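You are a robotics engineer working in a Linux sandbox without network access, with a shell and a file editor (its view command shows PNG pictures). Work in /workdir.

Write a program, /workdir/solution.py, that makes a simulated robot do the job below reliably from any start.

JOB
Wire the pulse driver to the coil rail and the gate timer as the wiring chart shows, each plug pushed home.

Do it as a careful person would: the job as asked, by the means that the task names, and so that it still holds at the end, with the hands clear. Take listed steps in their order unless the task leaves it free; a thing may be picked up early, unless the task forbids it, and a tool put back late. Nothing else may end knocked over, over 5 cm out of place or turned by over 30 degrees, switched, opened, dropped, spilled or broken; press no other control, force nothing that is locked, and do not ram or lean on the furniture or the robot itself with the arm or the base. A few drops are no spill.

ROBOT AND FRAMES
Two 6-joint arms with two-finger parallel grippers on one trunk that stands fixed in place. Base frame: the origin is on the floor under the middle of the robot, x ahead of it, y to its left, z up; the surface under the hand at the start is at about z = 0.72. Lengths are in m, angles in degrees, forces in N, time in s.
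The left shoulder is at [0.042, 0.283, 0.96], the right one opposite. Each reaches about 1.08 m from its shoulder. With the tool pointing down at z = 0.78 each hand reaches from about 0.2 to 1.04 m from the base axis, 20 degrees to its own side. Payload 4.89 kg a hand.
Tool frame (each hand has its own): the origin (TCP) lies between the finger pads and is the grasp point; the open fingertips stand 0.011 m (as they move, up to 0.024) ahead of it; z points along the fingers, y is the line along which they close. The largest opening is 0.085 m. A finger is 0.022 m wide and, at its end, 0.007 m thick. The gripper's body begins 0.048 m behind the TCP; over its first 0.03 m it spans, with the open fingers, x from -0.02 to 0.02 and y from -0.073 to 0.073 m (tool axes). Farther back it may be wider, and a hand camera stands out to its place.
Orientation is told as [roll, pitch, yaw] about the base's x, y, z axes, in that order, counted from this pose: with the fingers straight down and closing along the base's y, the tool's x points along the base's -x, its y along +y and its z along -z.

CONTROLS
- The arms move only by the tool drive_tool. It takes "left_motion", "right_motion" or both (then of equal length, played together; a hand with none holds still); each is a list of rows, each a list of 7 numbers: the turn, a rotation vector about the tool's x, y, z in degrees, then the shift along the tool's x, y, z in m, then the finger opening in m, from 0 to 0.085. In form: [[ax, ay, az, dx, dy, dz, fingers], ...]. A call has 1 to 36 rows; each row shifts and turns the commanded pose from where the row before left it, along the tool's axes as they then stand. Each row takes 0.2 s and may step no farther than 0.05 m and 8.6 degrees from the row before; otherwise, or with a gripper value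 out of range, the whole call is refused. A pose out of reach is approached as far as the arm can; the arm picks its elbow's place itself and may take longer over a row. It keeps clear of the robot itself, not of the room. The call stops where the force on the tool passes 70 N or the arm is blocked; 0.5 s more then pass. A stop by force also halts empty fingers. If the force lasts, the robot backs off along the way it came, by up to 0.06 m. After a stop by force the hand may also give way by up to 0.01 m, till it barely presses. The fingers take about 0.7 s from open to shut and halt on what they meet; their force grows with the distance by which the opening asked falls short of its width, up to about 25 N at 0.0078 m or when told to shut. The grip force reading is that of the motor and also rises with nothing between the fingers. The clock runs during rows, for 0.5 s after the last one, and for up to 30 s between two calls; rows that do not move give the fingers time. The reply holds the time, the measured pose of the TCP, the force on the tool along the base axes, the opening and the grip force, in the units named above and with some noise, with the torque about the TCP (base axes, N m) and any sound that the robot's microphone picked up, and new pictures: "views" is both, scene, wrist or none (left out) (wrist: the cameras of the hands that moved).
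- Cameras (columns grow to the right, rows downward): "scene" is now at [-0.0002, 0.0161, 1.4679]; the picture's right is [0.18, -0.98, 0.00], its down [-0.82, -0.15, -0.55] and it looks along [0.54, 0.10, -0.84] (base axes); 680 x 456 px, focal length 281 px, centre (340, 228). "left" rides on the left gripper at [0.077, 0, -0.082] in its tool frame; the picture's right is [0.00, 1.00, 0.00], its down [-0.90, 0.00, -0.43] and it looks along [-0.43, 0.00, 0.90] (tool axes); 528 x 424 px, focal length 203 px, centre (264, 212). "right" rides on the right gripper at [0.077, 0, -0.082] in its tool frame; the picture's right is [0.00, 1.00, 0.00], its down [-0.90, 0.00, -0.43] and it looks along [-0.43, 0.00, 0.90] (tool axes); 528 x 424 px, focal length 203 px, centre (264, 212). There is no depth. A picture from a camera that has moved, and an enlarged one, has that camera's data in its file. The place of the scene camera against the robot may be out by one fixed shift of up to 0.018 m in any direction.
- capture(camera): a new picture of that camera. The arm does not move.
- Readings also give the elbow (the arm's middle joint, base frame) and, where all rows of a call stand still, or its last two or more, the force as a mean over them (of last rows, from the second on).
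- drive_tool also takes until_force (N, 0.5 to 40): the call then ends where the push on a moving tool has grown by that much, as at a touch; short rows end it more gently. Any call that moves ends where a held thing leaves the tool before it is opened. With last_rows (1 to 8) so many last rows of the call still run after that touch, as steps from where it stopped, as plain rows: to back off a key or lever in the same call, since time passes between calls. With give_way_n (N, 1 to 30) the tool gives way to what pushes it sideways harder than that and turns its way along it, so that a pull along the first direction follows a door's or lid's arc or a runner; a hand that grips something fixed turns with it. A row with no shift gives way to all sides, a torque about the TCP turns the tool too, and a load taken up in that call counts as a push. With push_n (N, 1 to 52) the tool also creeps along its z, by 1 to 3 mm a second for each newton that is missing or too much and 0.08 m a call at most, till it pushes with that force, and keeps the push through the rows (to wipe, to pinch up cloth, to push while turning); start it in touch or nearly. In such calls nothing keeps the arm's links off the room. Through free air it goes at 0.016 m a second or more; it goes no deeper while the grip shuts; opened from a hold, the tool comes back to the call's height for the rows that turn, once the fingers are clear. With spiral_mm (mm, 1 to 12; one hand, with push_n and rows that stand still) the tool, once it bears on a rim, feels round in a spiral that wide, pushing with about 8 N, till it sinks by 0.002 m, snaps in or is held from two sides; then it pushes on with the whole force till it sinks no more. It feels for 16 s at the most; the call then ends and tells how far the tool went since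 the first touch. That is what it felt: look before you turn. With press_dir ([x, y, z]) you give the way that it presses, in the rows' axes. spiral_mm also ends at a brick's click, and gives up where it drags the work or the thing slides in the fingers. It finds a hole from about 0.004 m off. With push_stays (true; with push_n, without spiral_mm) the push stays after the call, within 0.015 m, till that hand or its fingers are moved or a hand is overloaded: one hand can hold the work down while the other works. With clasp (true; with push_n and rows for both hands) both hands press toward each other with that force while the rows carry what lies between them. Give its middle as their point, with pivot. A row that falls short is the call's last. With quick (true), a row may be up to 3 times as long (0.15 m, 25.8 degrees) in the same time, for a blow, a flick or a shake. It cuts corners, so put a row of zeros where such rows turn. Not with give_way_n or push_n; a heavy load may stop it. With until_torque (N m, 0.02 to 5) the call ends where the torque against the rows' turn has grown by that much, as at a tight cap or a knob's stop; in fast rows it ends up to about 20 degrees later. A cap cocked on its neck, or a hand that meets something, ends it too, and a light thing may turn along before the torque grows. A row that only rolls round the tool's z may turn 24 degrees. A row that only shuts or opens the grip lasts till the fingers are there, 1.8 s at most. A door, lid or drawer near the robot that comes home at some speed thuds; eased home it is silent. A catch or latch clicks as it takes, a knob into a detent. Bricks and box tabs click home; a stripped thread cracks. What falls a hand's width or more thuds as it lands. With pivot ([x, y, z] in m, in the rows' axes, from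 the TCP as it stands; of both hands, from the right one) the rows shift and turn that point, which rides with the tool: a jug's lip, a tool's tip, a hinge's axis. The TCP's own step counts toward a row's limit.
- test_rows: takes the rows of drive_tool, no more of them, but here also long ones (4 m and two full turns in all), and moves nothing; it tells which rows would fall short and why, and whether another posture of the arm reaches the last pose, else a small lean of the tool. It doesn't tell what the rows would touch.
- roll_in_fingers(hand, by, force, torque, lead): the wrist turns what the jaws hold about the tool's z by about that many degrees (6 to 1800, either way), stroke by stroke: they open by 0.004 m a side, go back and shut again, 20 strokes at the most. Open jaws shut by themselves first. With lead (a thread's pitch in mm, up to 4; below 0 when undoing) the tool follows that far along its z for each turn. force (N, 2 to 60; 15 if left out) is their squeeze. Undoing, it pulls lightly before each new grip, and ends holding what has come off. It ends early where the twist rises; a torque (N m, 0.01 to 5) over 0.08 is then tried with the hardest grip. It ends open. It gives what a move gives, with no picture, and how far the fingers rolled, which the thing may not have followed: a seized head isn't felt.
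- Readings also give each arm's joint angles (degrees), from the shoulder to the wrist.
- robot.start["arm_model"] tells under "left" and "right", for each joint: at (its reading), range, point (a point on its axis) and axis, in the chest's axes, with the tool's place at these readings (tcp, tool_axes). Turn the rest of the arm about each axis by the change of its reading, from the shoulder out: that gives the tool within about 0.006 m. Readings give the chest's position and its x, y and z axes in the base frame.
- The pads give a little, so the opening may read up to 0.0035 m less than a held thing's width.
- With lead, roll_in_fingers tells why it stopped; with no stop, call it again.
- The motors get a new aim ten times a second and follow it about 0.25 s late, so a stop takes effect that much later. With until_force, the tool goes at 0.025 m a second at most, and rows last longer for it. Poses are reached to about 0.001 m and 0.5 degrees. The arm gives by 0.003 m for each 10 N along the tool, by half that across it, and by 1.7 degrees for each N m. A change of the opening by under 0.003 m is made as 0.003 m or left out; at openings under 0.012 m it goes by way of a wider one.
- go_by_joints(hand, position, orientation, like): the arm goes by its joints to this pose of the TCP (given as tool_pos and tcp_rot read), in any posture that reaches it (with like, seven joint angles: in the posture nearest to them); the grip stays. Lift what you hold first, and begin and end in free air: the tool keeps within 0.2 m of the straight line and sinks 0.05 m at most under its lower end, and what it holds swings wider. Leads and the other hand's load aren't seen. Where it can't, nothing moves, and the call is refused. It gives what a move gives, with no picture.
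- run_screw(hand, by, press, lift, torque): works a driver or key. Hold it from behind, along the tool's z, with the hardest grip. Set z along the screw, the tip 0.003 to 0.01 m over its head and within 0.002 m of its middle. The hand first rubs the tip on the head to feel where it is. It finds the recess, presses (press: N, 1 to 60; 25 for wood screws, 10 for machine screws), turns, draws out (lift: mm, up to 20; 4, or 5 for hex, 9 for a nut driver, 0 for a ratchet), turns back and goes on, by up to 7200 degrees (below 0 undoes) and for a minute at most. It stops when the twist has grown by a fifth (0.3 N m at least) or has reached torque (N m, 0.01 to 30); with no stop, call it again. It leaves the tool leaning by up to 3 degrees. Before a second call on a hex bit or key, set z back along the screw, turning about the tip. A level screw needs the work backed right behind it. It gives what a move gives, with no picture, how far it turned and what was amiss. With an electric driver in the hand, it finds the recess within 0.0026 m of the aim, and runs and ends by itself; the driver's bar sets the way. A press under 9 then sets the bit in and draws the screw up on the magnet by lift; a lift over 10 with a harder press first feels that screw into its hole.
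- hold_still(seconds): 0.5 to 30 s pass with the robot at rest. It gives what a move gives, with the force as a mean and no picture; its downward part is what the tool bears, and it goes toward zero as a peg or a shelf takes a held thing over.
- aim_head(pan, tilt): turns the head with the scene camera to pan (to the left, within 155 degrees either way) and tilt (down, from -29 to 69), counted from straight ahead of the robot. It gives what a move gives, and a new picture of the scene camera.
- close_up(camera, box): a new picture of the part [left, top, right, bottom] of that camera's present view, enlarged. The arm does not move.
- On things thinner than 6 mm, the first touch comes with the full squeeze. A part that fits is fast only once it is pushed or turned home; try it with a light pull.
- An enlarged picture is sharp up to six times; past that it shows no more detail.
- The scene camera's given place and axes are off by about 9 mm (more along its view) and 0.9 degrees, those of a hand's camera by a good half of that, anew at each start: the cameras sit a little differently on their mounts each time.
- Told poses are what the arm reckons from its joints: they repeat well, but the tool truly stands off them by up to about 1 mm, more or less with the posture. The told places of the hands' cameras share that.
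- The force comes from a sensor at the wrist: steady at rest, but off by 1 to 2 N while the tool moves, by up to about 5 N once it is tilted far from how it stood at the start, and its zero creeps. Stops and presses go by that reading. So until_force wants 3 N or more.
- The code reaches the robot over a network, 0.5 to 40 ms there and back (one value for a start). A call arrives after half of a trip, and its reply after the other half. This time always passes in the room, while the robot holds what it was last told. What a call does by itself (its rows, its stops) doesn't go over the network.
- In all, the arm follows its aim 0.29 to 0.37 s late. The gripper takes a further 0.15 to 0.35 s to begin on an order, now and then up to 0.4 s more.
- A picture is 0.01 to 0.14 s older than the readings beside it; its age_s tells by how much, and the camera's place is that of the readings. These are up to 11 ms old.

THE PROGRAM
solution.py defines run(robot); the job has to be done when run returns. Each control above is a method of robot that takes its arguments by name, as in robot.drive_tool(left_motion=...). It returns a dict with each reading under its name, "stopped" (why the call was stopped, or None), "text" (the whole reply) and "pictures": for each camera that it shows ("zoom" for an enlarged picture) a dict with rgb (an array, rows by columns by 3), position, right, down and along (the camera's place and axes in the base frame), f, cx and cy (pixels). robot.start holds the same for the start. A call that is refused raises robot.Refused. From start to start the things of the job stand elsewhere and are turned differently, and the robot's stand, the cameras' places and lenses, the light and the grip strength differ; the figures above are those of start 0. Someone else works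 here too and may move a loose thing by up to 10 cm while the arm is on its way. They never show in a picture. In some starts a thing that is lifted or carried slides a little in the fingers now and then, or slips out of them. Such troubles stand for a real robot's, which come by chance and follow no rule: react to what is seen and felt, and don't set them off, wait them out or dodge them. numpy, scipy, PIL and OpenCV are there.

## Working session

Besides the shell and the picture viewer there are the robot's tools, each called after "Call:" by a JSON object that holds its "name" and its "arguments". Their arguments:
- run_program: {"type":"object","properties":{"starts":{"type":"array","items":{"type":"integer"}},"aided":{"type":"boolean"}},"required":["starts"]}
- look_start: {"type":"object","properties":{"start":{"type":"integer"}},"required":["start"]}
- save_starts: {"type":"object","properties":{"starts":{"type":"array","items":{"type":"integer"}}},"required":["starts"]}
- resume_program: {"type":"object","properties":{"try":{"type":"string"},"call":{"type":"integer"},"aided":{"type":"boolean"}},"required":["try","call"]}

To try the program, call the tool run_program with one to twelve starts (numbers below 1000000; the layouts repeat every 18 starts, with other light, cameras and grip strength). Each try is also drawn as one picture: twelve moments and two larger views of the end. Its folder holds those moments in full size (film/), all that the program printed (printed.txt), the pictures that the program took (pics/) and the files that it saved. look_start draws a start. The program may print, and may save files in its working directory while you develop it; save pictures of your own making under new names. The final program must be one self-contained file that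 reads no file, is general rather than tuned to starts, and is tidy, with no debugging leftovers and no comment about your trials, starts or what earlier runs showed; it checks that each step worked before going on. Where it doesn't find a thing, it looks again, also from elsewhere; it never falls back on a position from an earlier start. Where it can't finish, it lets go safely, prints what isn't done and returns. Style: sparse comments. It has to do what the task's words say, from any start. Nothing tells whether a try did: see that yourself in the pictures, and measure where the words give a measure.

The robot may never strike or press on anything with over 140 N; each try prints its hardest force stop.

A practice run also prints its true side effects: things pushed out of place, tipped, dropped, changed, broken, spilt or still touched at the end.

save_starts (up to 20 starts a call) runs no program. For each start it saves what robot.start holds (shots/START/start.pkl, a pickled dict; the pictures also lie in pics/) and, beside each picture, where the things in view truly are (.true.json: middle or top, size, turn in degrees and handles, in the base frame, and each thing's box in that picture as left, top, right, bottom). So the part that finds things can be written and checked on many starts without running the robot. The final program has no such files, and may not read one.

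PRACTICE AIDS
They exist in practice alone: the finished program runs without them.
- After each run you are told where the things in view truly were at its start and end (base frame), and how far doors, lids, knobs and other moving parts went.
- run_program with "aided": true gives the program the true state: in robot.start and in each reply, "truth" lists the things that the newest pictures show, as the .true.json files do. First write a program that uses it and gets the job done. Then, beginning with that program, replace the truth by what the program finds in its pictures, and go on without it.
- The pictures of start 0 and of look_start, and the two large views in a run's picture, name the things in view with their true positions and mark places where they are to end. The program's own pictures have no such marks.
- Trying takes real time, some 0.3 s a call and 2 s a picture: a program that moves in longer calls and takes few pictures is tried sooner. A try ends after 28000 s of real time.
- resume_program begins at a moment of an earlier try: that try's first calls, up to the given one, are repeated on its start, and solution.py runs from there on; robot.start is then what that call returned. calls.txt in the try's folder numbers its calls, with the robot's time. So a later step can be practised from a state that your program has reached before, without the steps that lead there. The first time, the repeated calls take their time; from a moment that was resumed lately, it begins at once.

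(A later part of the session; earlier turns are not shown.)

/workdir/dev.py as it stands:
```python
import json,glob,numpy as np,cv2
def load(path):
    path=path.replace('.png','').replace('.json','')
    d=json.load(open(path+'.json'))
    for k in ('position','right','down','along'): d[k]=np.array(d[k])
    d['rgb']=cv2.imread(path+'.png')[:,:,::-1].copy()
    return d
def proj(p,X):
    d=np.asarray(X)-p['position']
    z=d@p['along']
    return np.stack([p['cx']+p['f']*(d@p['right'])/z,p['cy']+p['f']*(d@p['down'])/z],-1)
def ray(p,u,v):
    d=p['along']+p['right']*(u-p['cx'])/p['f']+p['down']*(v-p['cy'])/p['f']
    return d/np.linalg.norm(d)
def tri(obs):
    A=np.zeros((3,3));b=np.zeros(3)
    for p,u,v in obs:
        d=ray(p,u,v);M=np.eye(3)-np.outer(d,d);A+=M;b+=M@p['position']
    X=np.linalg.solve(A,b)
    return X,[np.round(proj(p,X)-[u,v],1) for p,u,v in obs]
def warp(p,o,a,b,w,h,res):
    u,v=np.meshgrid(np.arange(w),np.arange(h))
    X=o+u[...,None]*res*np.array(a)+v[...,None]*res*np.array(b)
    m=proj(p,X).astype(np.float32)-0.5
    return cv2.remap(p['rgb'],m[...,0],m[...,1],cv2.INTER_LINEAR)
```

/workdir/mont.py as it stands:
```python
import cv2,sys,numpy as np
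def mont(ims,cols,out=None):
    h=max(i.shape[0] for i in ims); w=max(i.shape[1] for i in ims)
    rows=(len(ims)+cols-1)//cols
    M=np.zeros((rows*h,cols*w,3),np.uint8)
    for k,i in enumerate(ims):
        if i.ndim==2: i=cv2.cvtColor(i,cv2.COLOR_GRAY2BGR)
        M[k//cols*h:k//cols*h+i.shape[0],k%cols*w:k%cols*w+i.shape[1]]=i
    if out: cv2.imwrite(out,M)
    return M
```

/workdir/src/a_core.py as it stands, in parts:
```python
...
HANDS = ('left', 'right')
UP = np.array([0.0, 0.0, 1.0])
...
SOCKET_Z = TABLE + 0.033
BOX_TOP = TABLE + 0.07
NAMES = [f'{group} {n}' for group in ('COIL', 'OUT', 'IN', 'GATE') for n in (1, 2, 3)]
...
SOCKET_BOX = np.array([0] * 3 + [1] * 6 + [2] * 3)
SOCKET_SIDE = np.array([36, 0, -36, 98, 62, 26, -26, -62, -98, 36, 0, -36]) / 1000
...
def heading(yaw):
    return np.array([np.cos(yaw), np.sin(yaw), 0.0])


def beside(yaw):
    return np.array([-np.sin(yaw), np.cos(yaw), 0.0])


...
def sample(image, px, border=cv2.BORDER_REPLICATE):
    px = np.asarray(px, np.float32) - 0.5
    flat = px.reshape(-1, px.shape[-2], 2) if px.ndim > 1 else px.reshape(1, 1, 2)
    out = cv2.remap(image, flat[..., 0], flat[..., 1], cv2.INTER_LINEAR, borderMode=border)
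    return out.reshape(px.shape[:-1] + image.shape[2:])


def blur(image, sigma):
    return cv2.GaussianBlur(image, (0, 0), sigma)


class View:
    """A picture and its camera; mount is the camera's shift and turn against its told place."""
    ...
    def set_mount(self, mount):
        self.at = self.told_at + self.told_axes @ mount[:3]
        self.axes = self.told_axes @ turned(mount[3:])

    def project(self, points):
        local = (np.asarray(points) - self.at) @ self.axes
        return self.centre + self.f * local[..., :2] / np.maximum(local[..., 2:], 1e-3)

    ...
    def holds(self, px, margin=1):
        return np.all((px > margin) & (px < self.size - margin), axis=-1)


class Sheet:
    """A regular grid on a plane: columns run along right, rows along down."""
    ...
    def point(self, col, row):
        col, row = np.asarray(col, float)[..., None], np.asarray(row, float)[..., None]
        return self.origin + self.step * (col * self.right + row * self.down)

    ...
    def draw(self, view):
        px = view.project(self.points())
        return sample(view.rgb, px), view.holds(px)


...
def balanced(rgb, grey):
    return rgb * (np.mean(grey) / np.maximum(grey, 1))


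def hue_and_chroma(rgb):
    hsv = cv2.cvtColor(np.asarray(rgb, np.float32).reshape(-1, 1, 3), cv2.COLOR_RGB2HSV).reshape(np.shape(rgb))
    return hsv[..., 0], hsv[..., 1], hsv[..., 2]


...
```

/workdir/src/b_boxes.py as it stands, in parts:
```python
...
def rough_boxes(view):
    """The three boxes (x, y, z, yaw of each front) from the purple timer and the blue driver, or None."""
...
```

View /workdir/v/a.png

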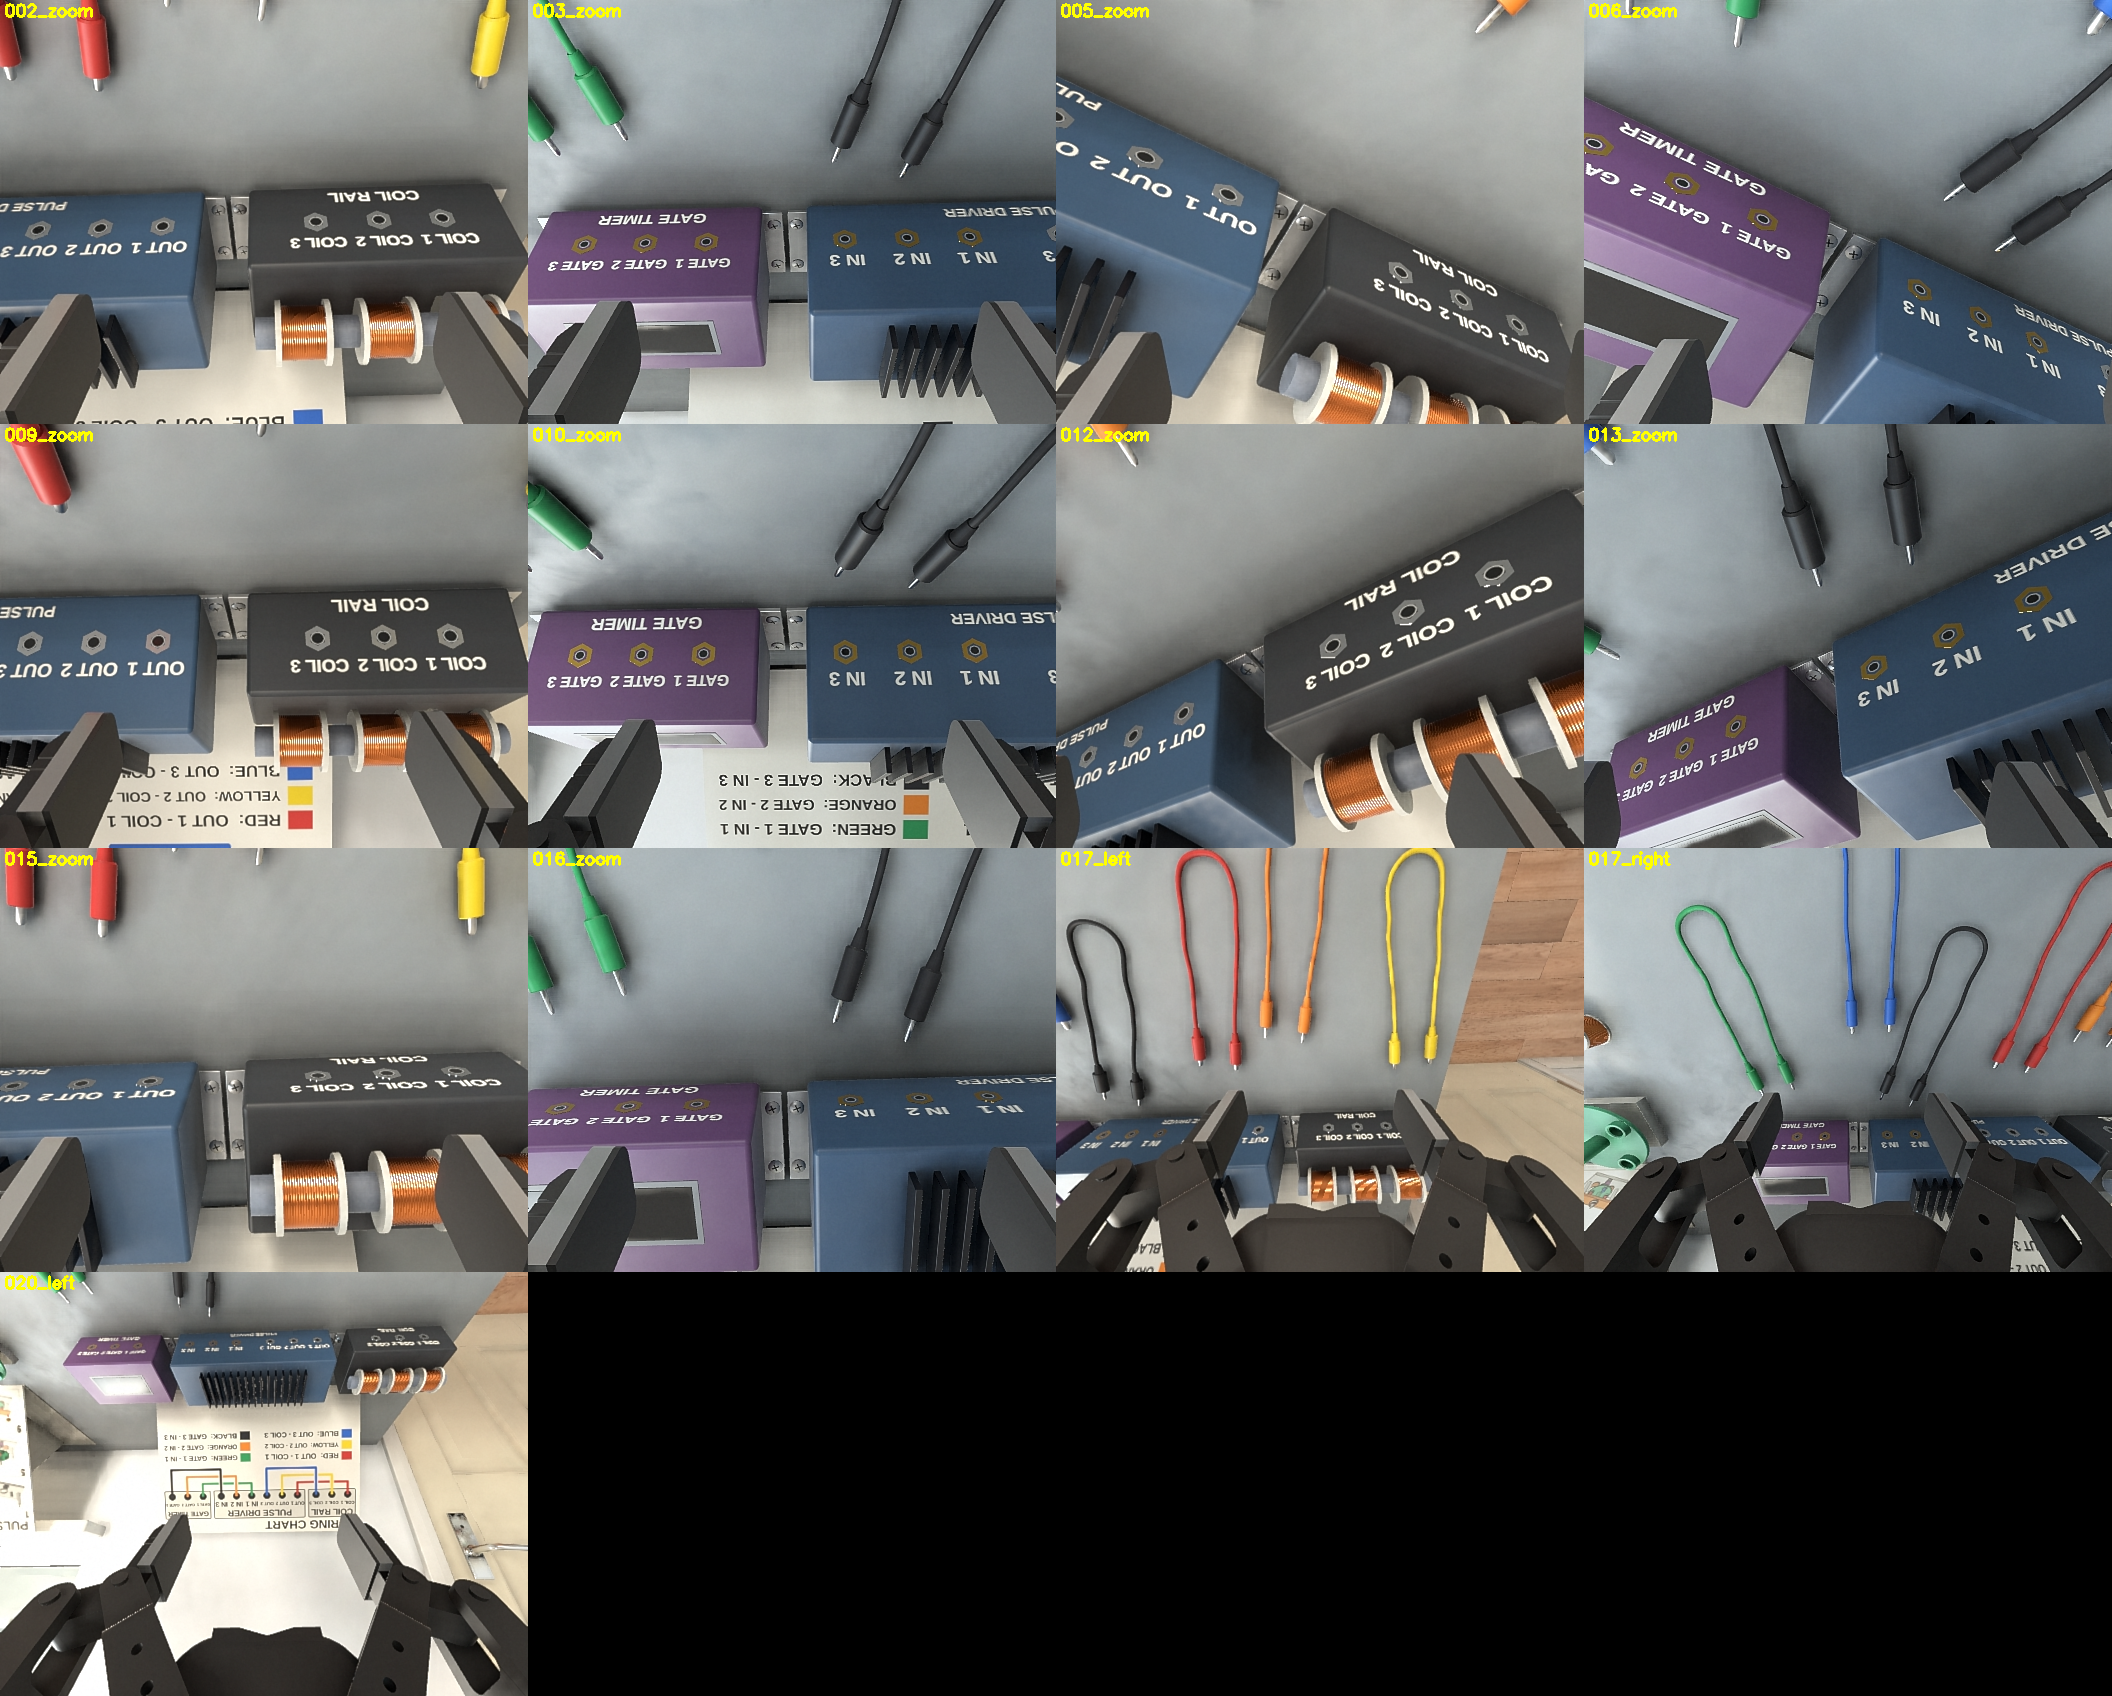

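```bash
cd /workdir; cat > src/c_sockets.py <<'E'

def socket_places(boxes):
    own = boxes[SOCKET_BOX]
    return own[:, :3] + SOCKET_SIDE[:, None] * np.stack([beside(yaw) for yaw in own[:, 3]])


def hexagon(across, per_side):
    """Points on a nut's outline (column, row) and their outward normals."""
    angles = np.repeat(np.arange(6) * np.pi / 3, per_side)
    normals = np.stack([np.cos(angles), np.sin(angles)], -1)
    along = np.tile(np.linspace(-0.2, 0.2, per_side), 6)[:, None] * across
    return normals * across / 2 + along * normals[:, ::-1] * [-1, 1], normals


def nut_scores(rgb, step):
    """How much each cell of a front panel looks like a dark hole in a nut."""
    image = np.log(blur(rgb, 0.0005 / step) + 12)
    rows, cols = np.indices(image.shape[:2])
    cells = np.stack([cols, rows], -1) + 0.5
    angles = np.arange(12) * np.pi / 6
    ring = np.stack([np.cos(angles), np.sin(angles)], -1) / step
    nut = np.stack([sample(image, cells + 0.0053 * d) for d in ring])
    panel = np.stack([sample(image, cells + 0.0096 * d) for d in ring])
    contrast = np.sort(np.linalg.norm(nut - panel, axis=-1), axis=0)[2]
    uneven = np.median(np.linalg.norm(panel - np.median(panel, axis=0), axis=-1), axis=0)
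    hole = np.sort(nut.mean(-1), axis=0)[2] - image.mean(-1)
    return np.minimum(contrast - 2 * uneven, 1.5 * hole)


def nut_middle(view, place, yaw):
    """The pixel of a socket's middle, from the outline of its nut, or None."""
    sheet = Sheet(place, -beside(yaw), -UP, 0.024, 0.024, 0.0002)
    rgb, seen = sheet.draw(view)
    if not seen[15:-15, 15:-15].all():
        return None
    image = blur(rgb, 1.0)
    panel = np.median(np.concatenate([image[:, :12], image[:, -12:]], 1).reshape(-1, 3), axis=0)
    outline, normals = hexagon(NUT_ACROSS / sheet.step, 7)
    middle, grow = np.array(sheet.shape[::-1]) / 2, 0.0
    for reach in (9, 6, 6):
        steps = np.arange(-reach, reach + 1)
        cuts = sample(image, (middle + outline + grow * normals)[:, None] + steps[:, None] * normals[:, None])
        fall = -np.diff(np.linalg.norm(cuts - panel, axis=-1), axis=1)
        weight = np.maximum(fall - 0.4 * fall.max(1, keepdims=True), 0) + 1e-9
        edge = weight @ (steps[1:] - 0.5) / weight.sum(1)
        design = np.column_stack([normals, np.ones(len(normals))])
        fit = least_squares(lambda p: design @ p - edge, np.zeros(3), loss='cauchy', f_scale=0.5)
        middle, grow = middle + fit.x[:2], grow + fit.x[2]
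    if np.mean(np.abs(fit.fun) < 1.3) < 0.7 or abs(grow) > 5:
        return None
    return view.project(sheet.point(*(middle - 0.5)))


def sight_group(view, boxes, group, reach):
    """The pixels of a group of three sockets that lies within reach of where it is expected."""
    places = socket_places(boxes)[3 * group:3 * group + 3]
    yaw = boxes[SOCKET_BOX[3 * group], 3]
    sheet = Sheet(places[1], -beside(yaw), -UP, 0.1 + 2 * reach, 0.03 + 2 * reach, 0.0006)
    rgb, seen = sheet.draw(view)
    score = nut_scores(rgb, sheet.step) * ndimage.binary_erosion(seen, iterations=8)
    peaks = np.argwhere((score == ndimage.maximum_filter(score, 15)) & (score > 0.04))
    peaks = sorted(peaks, key=lambda p: -score[tuple(p)])[:10]
    found = [(score[r, c], sheet.point(c, r)) for r, c in peaks]
    if reach < 0.01:
        chosen = [next((p for _, p in found if np.linalg.norm(p - place) < reach), None) for place in places]
    else:
        chosen, best = [], 0
        for trio in itertools.combinations(sorted(found, key=lambda f: -f[1] @ beside(yaw)), 3):
            a, b, c = (p for _, p in trio)
            even = np.linalg.norm(a + c - 2 * b) < 0.004 and abs(a[2] - c[2]) < 0.012
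            strength = sum(s for s, _ in trio) * (1 - np.linalg.norm(b - places[1]) / (3 * reach))
            if even and 0.06 < np.linalg.norm(a - c) < 0.086 and strength > best:
                chosen, best = [a, b, c], strength
    sights = {3 * group + k: nut_middle(view, p, yaw) for k, p in enumerate(chosen) if p is not None}
    return {k: px for k, px in sights.items() if px is not None}


def adjust(boxes, sightings):
    """Fits the boxes and both cameras' mounts to the sightings (hand, view, {socket: pixel})."""
    def unpack(p):
        return p[:12].reshape(3, 4), dict(zip(HANDS, p[12:24].reshape(2, 6))), p[24:].reshape(-1, 6)

    def misfit(p):
        now, mounts, wobble = unpack(p)
        places = socket_places(now)
        out = []
        for (hand, view, sights), extra in zip(sightings, wobble):
            view.set_mount(mounts[hand] + extra)
            seen = np.array(list(sights.values()))
            out.append(((view.project(places[list(sights)]) - seen) / view.f / 0.0005).ravel())
        out += [((now - boxes) / [0.05, 0.05, 1, 0.2]).ravel(), (now[:, 2] - SOCKET_Z) / 0.0005]
        out += [m / np.repeat([0.004, 0.007], 3) for m in mounts.values()]
        return np.concatenate(out + [(wobble / np.repeat([0.0002, 0.0005], 3)).ravel()])

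    start = np.concatenate([boxes.ravel(), np.zeros(12 + 6 * len(sightings))])
    fit = least_squares(misfit, start, x_scale=0.001, loss='soft_l1', f_scale=3.0, max_nfev=40)
    count = 2 * sum(len(s[2]) for s in sightings)
    now, mounts, _ = unpack(fit.x)
    for hand, view, _ in sightings:
        view.set_mount(mounts[hand])
    return now, mounts, np.sqrt(np.mean(fit.fun[:count] ** 2))

E
sed -i 's/^BOX_TOP = TABLE + 0.07/BOX_TOP = TABLE + 0.07\nNUT_ACROSS = 0.0132/' src/a_core.py
cat > t_cal.py <<'E'
import pickle,glob,sys,time
from dev import load
from mont import mont
exec(open('src/a_core.py').read()+open('src/b_boxes.py').read()+open('src/c_sockets.py').read())
np.set_printoptions(precision=4,suppress=True,linewidth=200)
res={};ims=[]
for s in [0,1,2,3,4,5,7,9,11,14,16,17]:
    d=f'runs/006_start{s}/pics/'
    t0=time.time()
    boxes=rough_boxes(View(load(d+'000_right')))
    fs=sorted(glob.glob(d+'*zoom.png'))
    S=[];cnt=[]
    mounts={h:np.zeros(6) for h in HANDS}
    for k,f in enumerate(fs):
        h=HANDS[k%2]; v=View(load(f),mounts[h])
        sg={}
        for g in ((0,1) if h=='left' else (2,3)):
            sg.update(sight_group(v,boxes,g,0.035 if k<2 else 0.007))
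        cnt.append(len(sg))
        if sg: S.append((h,v,sg))
        if k%2==1: boxes,mounts,rms=adjust(boxes,S)
    print(s,cnt,'rms %.2f'%rms,'t %.1f'%(time.time()-t0))
    print('   ',boxes[1,:3],np.degrees(boxes[:,3]).round(2),(boxes[0,:3]-boxes[1,:3]),(boxes[2,:3]-boxes[1,:3]),'L',(mounts['left']*1000).round(1),'R',(mounts['right']*1000).round(1))
    res[s]=(boxes,mounts)
    P=socket_places(boxes)
    row=[]
    for h,v,sg in S:
        for i in (0,4) if h=='left' else (7,11):
            row.append(Sheet(P[i],-beside(boxes[SOCKET_BOX[i],3]),-UP,0.02,0.02,0.0002).draw(v)[0][:,:,::-1].astype(np.uint8))
    ims+=row+[row[0]*0]*(20-len(row))
mont(ims,20,'v/a.png')
pickle.dump(res,open('cal006.pkl','wb'))
E
python3 t_cal.py
```

```text
0 [6, 6, 5, 5, 5, 5, 5, 5, 3, 2] rms 0.39 t 2.3
    [ 0.6332 -0.0104  0.7536] [0.07 0.3  0.23] [-0.0006  0.222  -0.0002] [ 0.0009 -0.2149  0.0002] L [-0.8 -4.8  0.1  1.4 -2.4 -5.9] R [ 0.8 -6.  -5.7  2.1  4.5 -0.3]
1 [6, 6, 5, 6, 5, 6, 5, 6, 5, 6] rms 0.24 t 2.3
    [ 0.6353 -0.0599  0.754 ] [0.08 0.02 0.01] [-0.0001  0.222  -0.0002] [ 0.0002 -0.215  -0.0001] L [ 6.8 -3.2  3.9  5.3 -2.4  6.5] R [ -0.   -0.5 -11.4  -4.1  -0.2  -1.9]
2 [2, 6, 3, 5, 3, 6, 3, 6, 3, 6] rms 0.37 t 2.4
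    [0.5349 0.0407 0.7537] [1.61 0.37 0.31] [-0.022   0.2206 -0.0007] [ 0.0011 -0.2149  0.0001] L [-3.3 -7.9 -8.5  1.   9.6 -2. ] R [ 4.1  1.7 -0.8 -9.   3.  -1. ]
3 [6, 6, 5, 5, 6, 6, 5, 6, 3, 4] rms 0.33 t 2.4
    [ 0.6349 -0.059   0.7538] [0.23 0.29 0.17] [-0.0008  0.222  -0.0003] [ 0.0008 -0.215   0.0002] L [-3.2  3.7 12.8  3.5  5.3  5.2] R [ 2.7  0.1  3.  -3.3 11.3 -3.1]
4 [4, 6, 2, 0, 6, 6, 6, 6, 6, 4] rms 0.22 t 2.2
    [ 0.586  -0.1604  0.7539] [-0.    0.   -0.01] [ 0.0001  0.222  -0.0001] [ 0.    -0.215  0.   ] L [ -0.5  -2.9 -10.9   4.6  -5.3  -2.1] R [-4.6 -2.8 -5.9 -2.   3.8  0.3]
5 [6, 5, 5, 5, 6, 6, 6, 4, 4, 0] rms 0.25 t 2.3
    [ 0.6343 -0.1092  0.7534] [0.18 0.19 0.19] [-0.0008  0.222  -0.0001] [ 0.0007 -0.2151  0.    ] L [ 2.1  0.9  0.1  2.3  1.2 -0.5] R [-1.  -6.5  2.4  1.8 -1.6 -0.8]
7 [6, 6, 6, 6, 6, 6, 6, 6, 6, 2] rms 0.22 t 2.4
    [ 0.4841 -0.1601  0.7533] [-0.01  0.02 -0.  ] [-0.      0.2219 -0.    ] [ 0.    -0.215 -0.   ] L [-1.9 -5.4 -2.4  1.1 -5.4 -4.7] R [-2.6  1.5 -5.   7.9 -8.1 -8.3]
9 [6, 4, 5, 5, 6, 6, 6, 6, 3, 1] rms 0.24 t 2.4
    [ 0.6349 -0.1591  0.7536] [0.06 0.13 0.13] [-0.0003  0.222  -0.0002] [ 0.0003 -0.215   0.0002] L [-1.8  4.1  1.  -5.7 10.7  1.7] R [-3.4  2.6 -2.5  3.4  2.1 -3.7]
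11 [5, 6, 4, 4, 5, 6, 6, 5, 5, 2] rms 0.30 t 2.5
    [ 0.6347 -0.0105  0.7535] [0.03 0.06 0.06] [-0.0001  0.2219 -0.0002] [ 0.0001 -0.215   0.0002] L [-2.7  1.1 10.5 -2.5  6.4  7.3] R [-4.   3.1 -2.6 -3.1  4.1  0.9]
14 [6, 6, 0, 1, 6, 6, 6, 6, 4, 1] rms 0.26 t 2.3
    [ 0.4852 -0.1599  0.7533] [ 0.19  0.1  -0.  ] [-0.0005  0.222  -0.0001] [ 0.0003 -0.2151  0.    ] L [ -3.4  -3.1 -13.1   4.6   4.6  -6.8] R [-1.2 -4.7 -7.6 -2.1  1.5 -0.4]
16 [6, 6, 6, 4, 6, 6, 6, 6, 3, 0] rms 0.25 t 2.3
    [ 0.5855 -0.06    0.7535] [-0.07 -0.07  0.01] [0.0002 0.222  0.    ] [-0.     -0.215  -0.0001] L [-0.   1.   1.6 -1.4 -1.9  1.6] R [  3.    3.4  -3.6   2.5 -11.1   1.7]
17 [6, 6, 5, 4, 6, 6, 6, 6, 4, 1] rms 0.25 t 2.4
    [ 0.5845 -0.0605  0.754 ] [0.03 0.03 0.04] [-0.0001  0.222  -0.    ] [ 0.0003 -0.215  -0.    ] L [ 1.5 -5.5 -1.1  0.2 -2.8  4.9] R [-2.  -5.9  4.8 -6.6 -6.4 -2.2]
```

View /workdir/v/a.png

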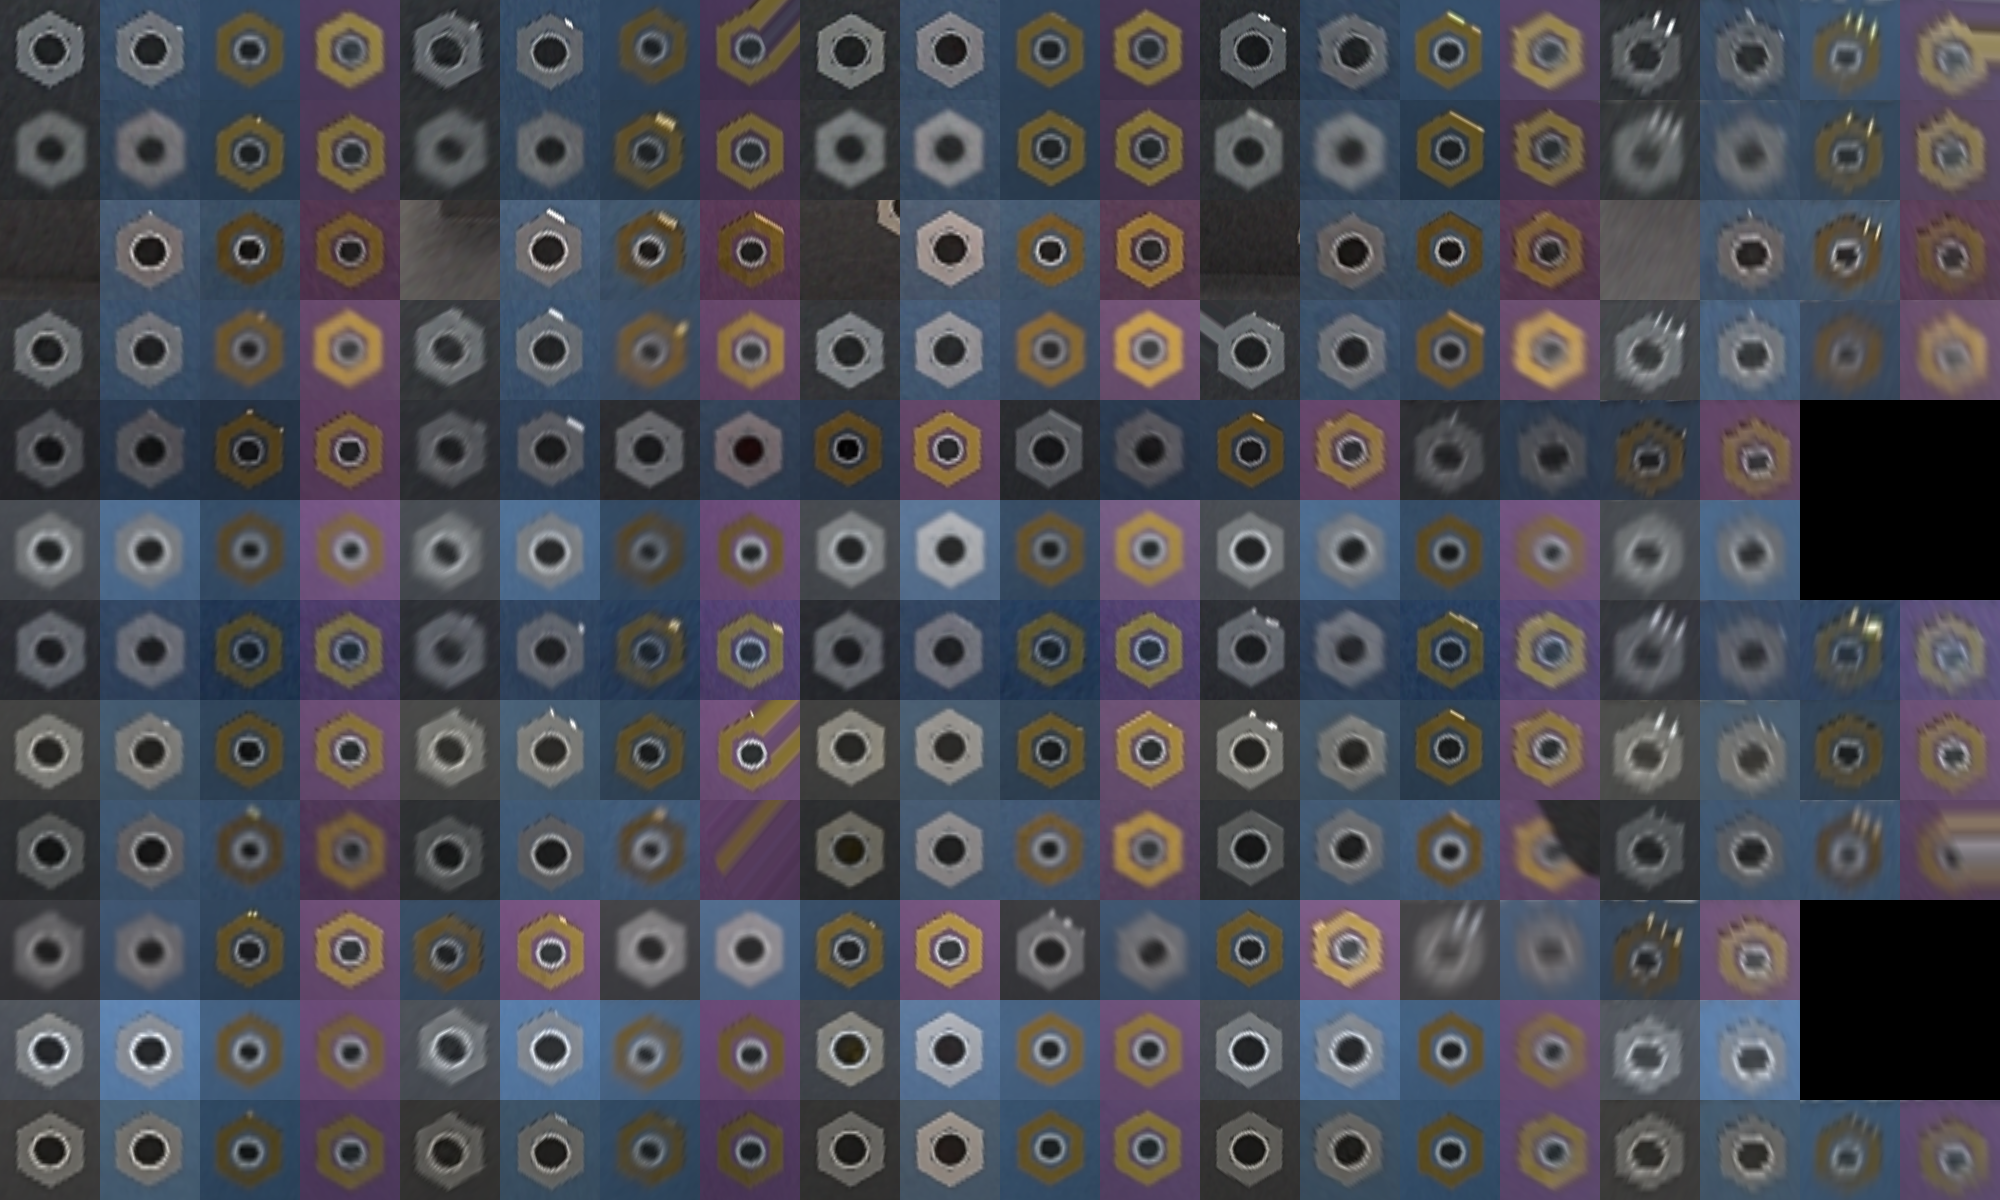

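```bash
cd /workdir; cat > t_col.py <<'E'
import pickle,glob,sys,time,json
from dev import load
from mont import mont
exec(open('src/a_core.py').read()+open('src/b_boxes.py').read()+open('src/c_sockets.py').read())
res=pickle.load(open('cal006.pkl','rb'))
ims=[];ch=[]
st={}
for s,(boxes,mounts) in res.items():
    d=f'runs/006_start{s}/pics/'
    T=json.load(open(f'shots/{s}/pics/000_scene.true.json'))['things']
    for h in HANDS:
        v=View(load(glob.glob(d+f'01?_{h}.png')[0]),mounts[h])
        sh=Sheet(np.r_[boxes[1,0]-0.14,boxes[1,1],0.726],-beside(0),-heading(0),0.8,0.32,0.0012)
        rgb,seen=sh.draw(v); rgb[~seen]=0
        ims.append(rgb[:,:,::-1].astype(np.uint8))
        hh,c,val=hue_and_chroma(rgb)
        grey=np.median(rgb[seen&(c<0.25)&(val>70)],axis=0)
        o=[]
        for t in T:
            if 'plug' in t['name']:
                px=v.project(np.array(t['centre']))
                if v.holds(px,5) and px[1]<250:
                    col=balanced(sample(blur(v.rgb,1.5),px),grey)
                    H,C,V=hue_and_chroma(col[None])
                    st.setdefault(t['name'],[]).append((H[0],C[0],V[0]/grey.mean()))
        print(s,h,grey)
    ch.append(cv2.imread(sorted(glob.glob(d+'*_left.png'))[-1])[::-1,::-1][120:380,100:430])
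for k,x in st.items():
    x=np.array(x)
    if k[0]=='r': x[:,0]=(x[:,0]+180)%360-180
    print(k,np.percentile(x,[0,10,50,90,100],axis=0).T.round(2).tolist())
mont(ims,3,'v/a.png');mont(ch,6,'v/b.png')
E
python3 t_col.py | tail -14
```

```text
9 right [136.23438 145.      148.56836]
11 left [102.      105.89453 106.93164]
11 right [111.63086 115.71338 121.8125 ]
14 left [126.77344 127.      131.49414]
14 right [129.94531 137.      143.83301]
16 left [125.2793 129.8125 135.3125]
16 right [120. 125. 129.]
17 left [104.28906 104.      100.50781]
17 right [ 98.296875 108.8125   114.70508 ]
red plug [[0.81, 1.09, 1.67, 2.31, 2.94], [0.61, 0.62, 0.68, 0.72, 0.76], [0.97, 1.08, 1.24, 1.42, 1.46]]
yellow plug [[45.72, 47.35, 48.62, 50.3, 54.17], [0.68, 0.7, 0.78, 0.8, 0.81], [1.32, 1.48, 1.62, 1.73, 1.92]]
blue plug [[216.57, 219.68, 220.31, 221.25, 222.03], [0.55, 0.59, 0.63, 0.68, 0.71], [0.86, 0.94, 1.19, 1.35, 1.45]]
orange plug [[22.8, 23.61, 24.68, 25.79, 27.89], [0.67, 0.69, 0.74, 0.78, 0.79], [1.32, 1.42, 1.58, 1.77, 1.87]]
green plug [[137.26, 138.58, 139.93, 141.48, 141.92], [0.46, 0.5, 0.57, 0.6, 0.61], [0.89, 0.94, 1.01, 1.15, 1.31]]
```

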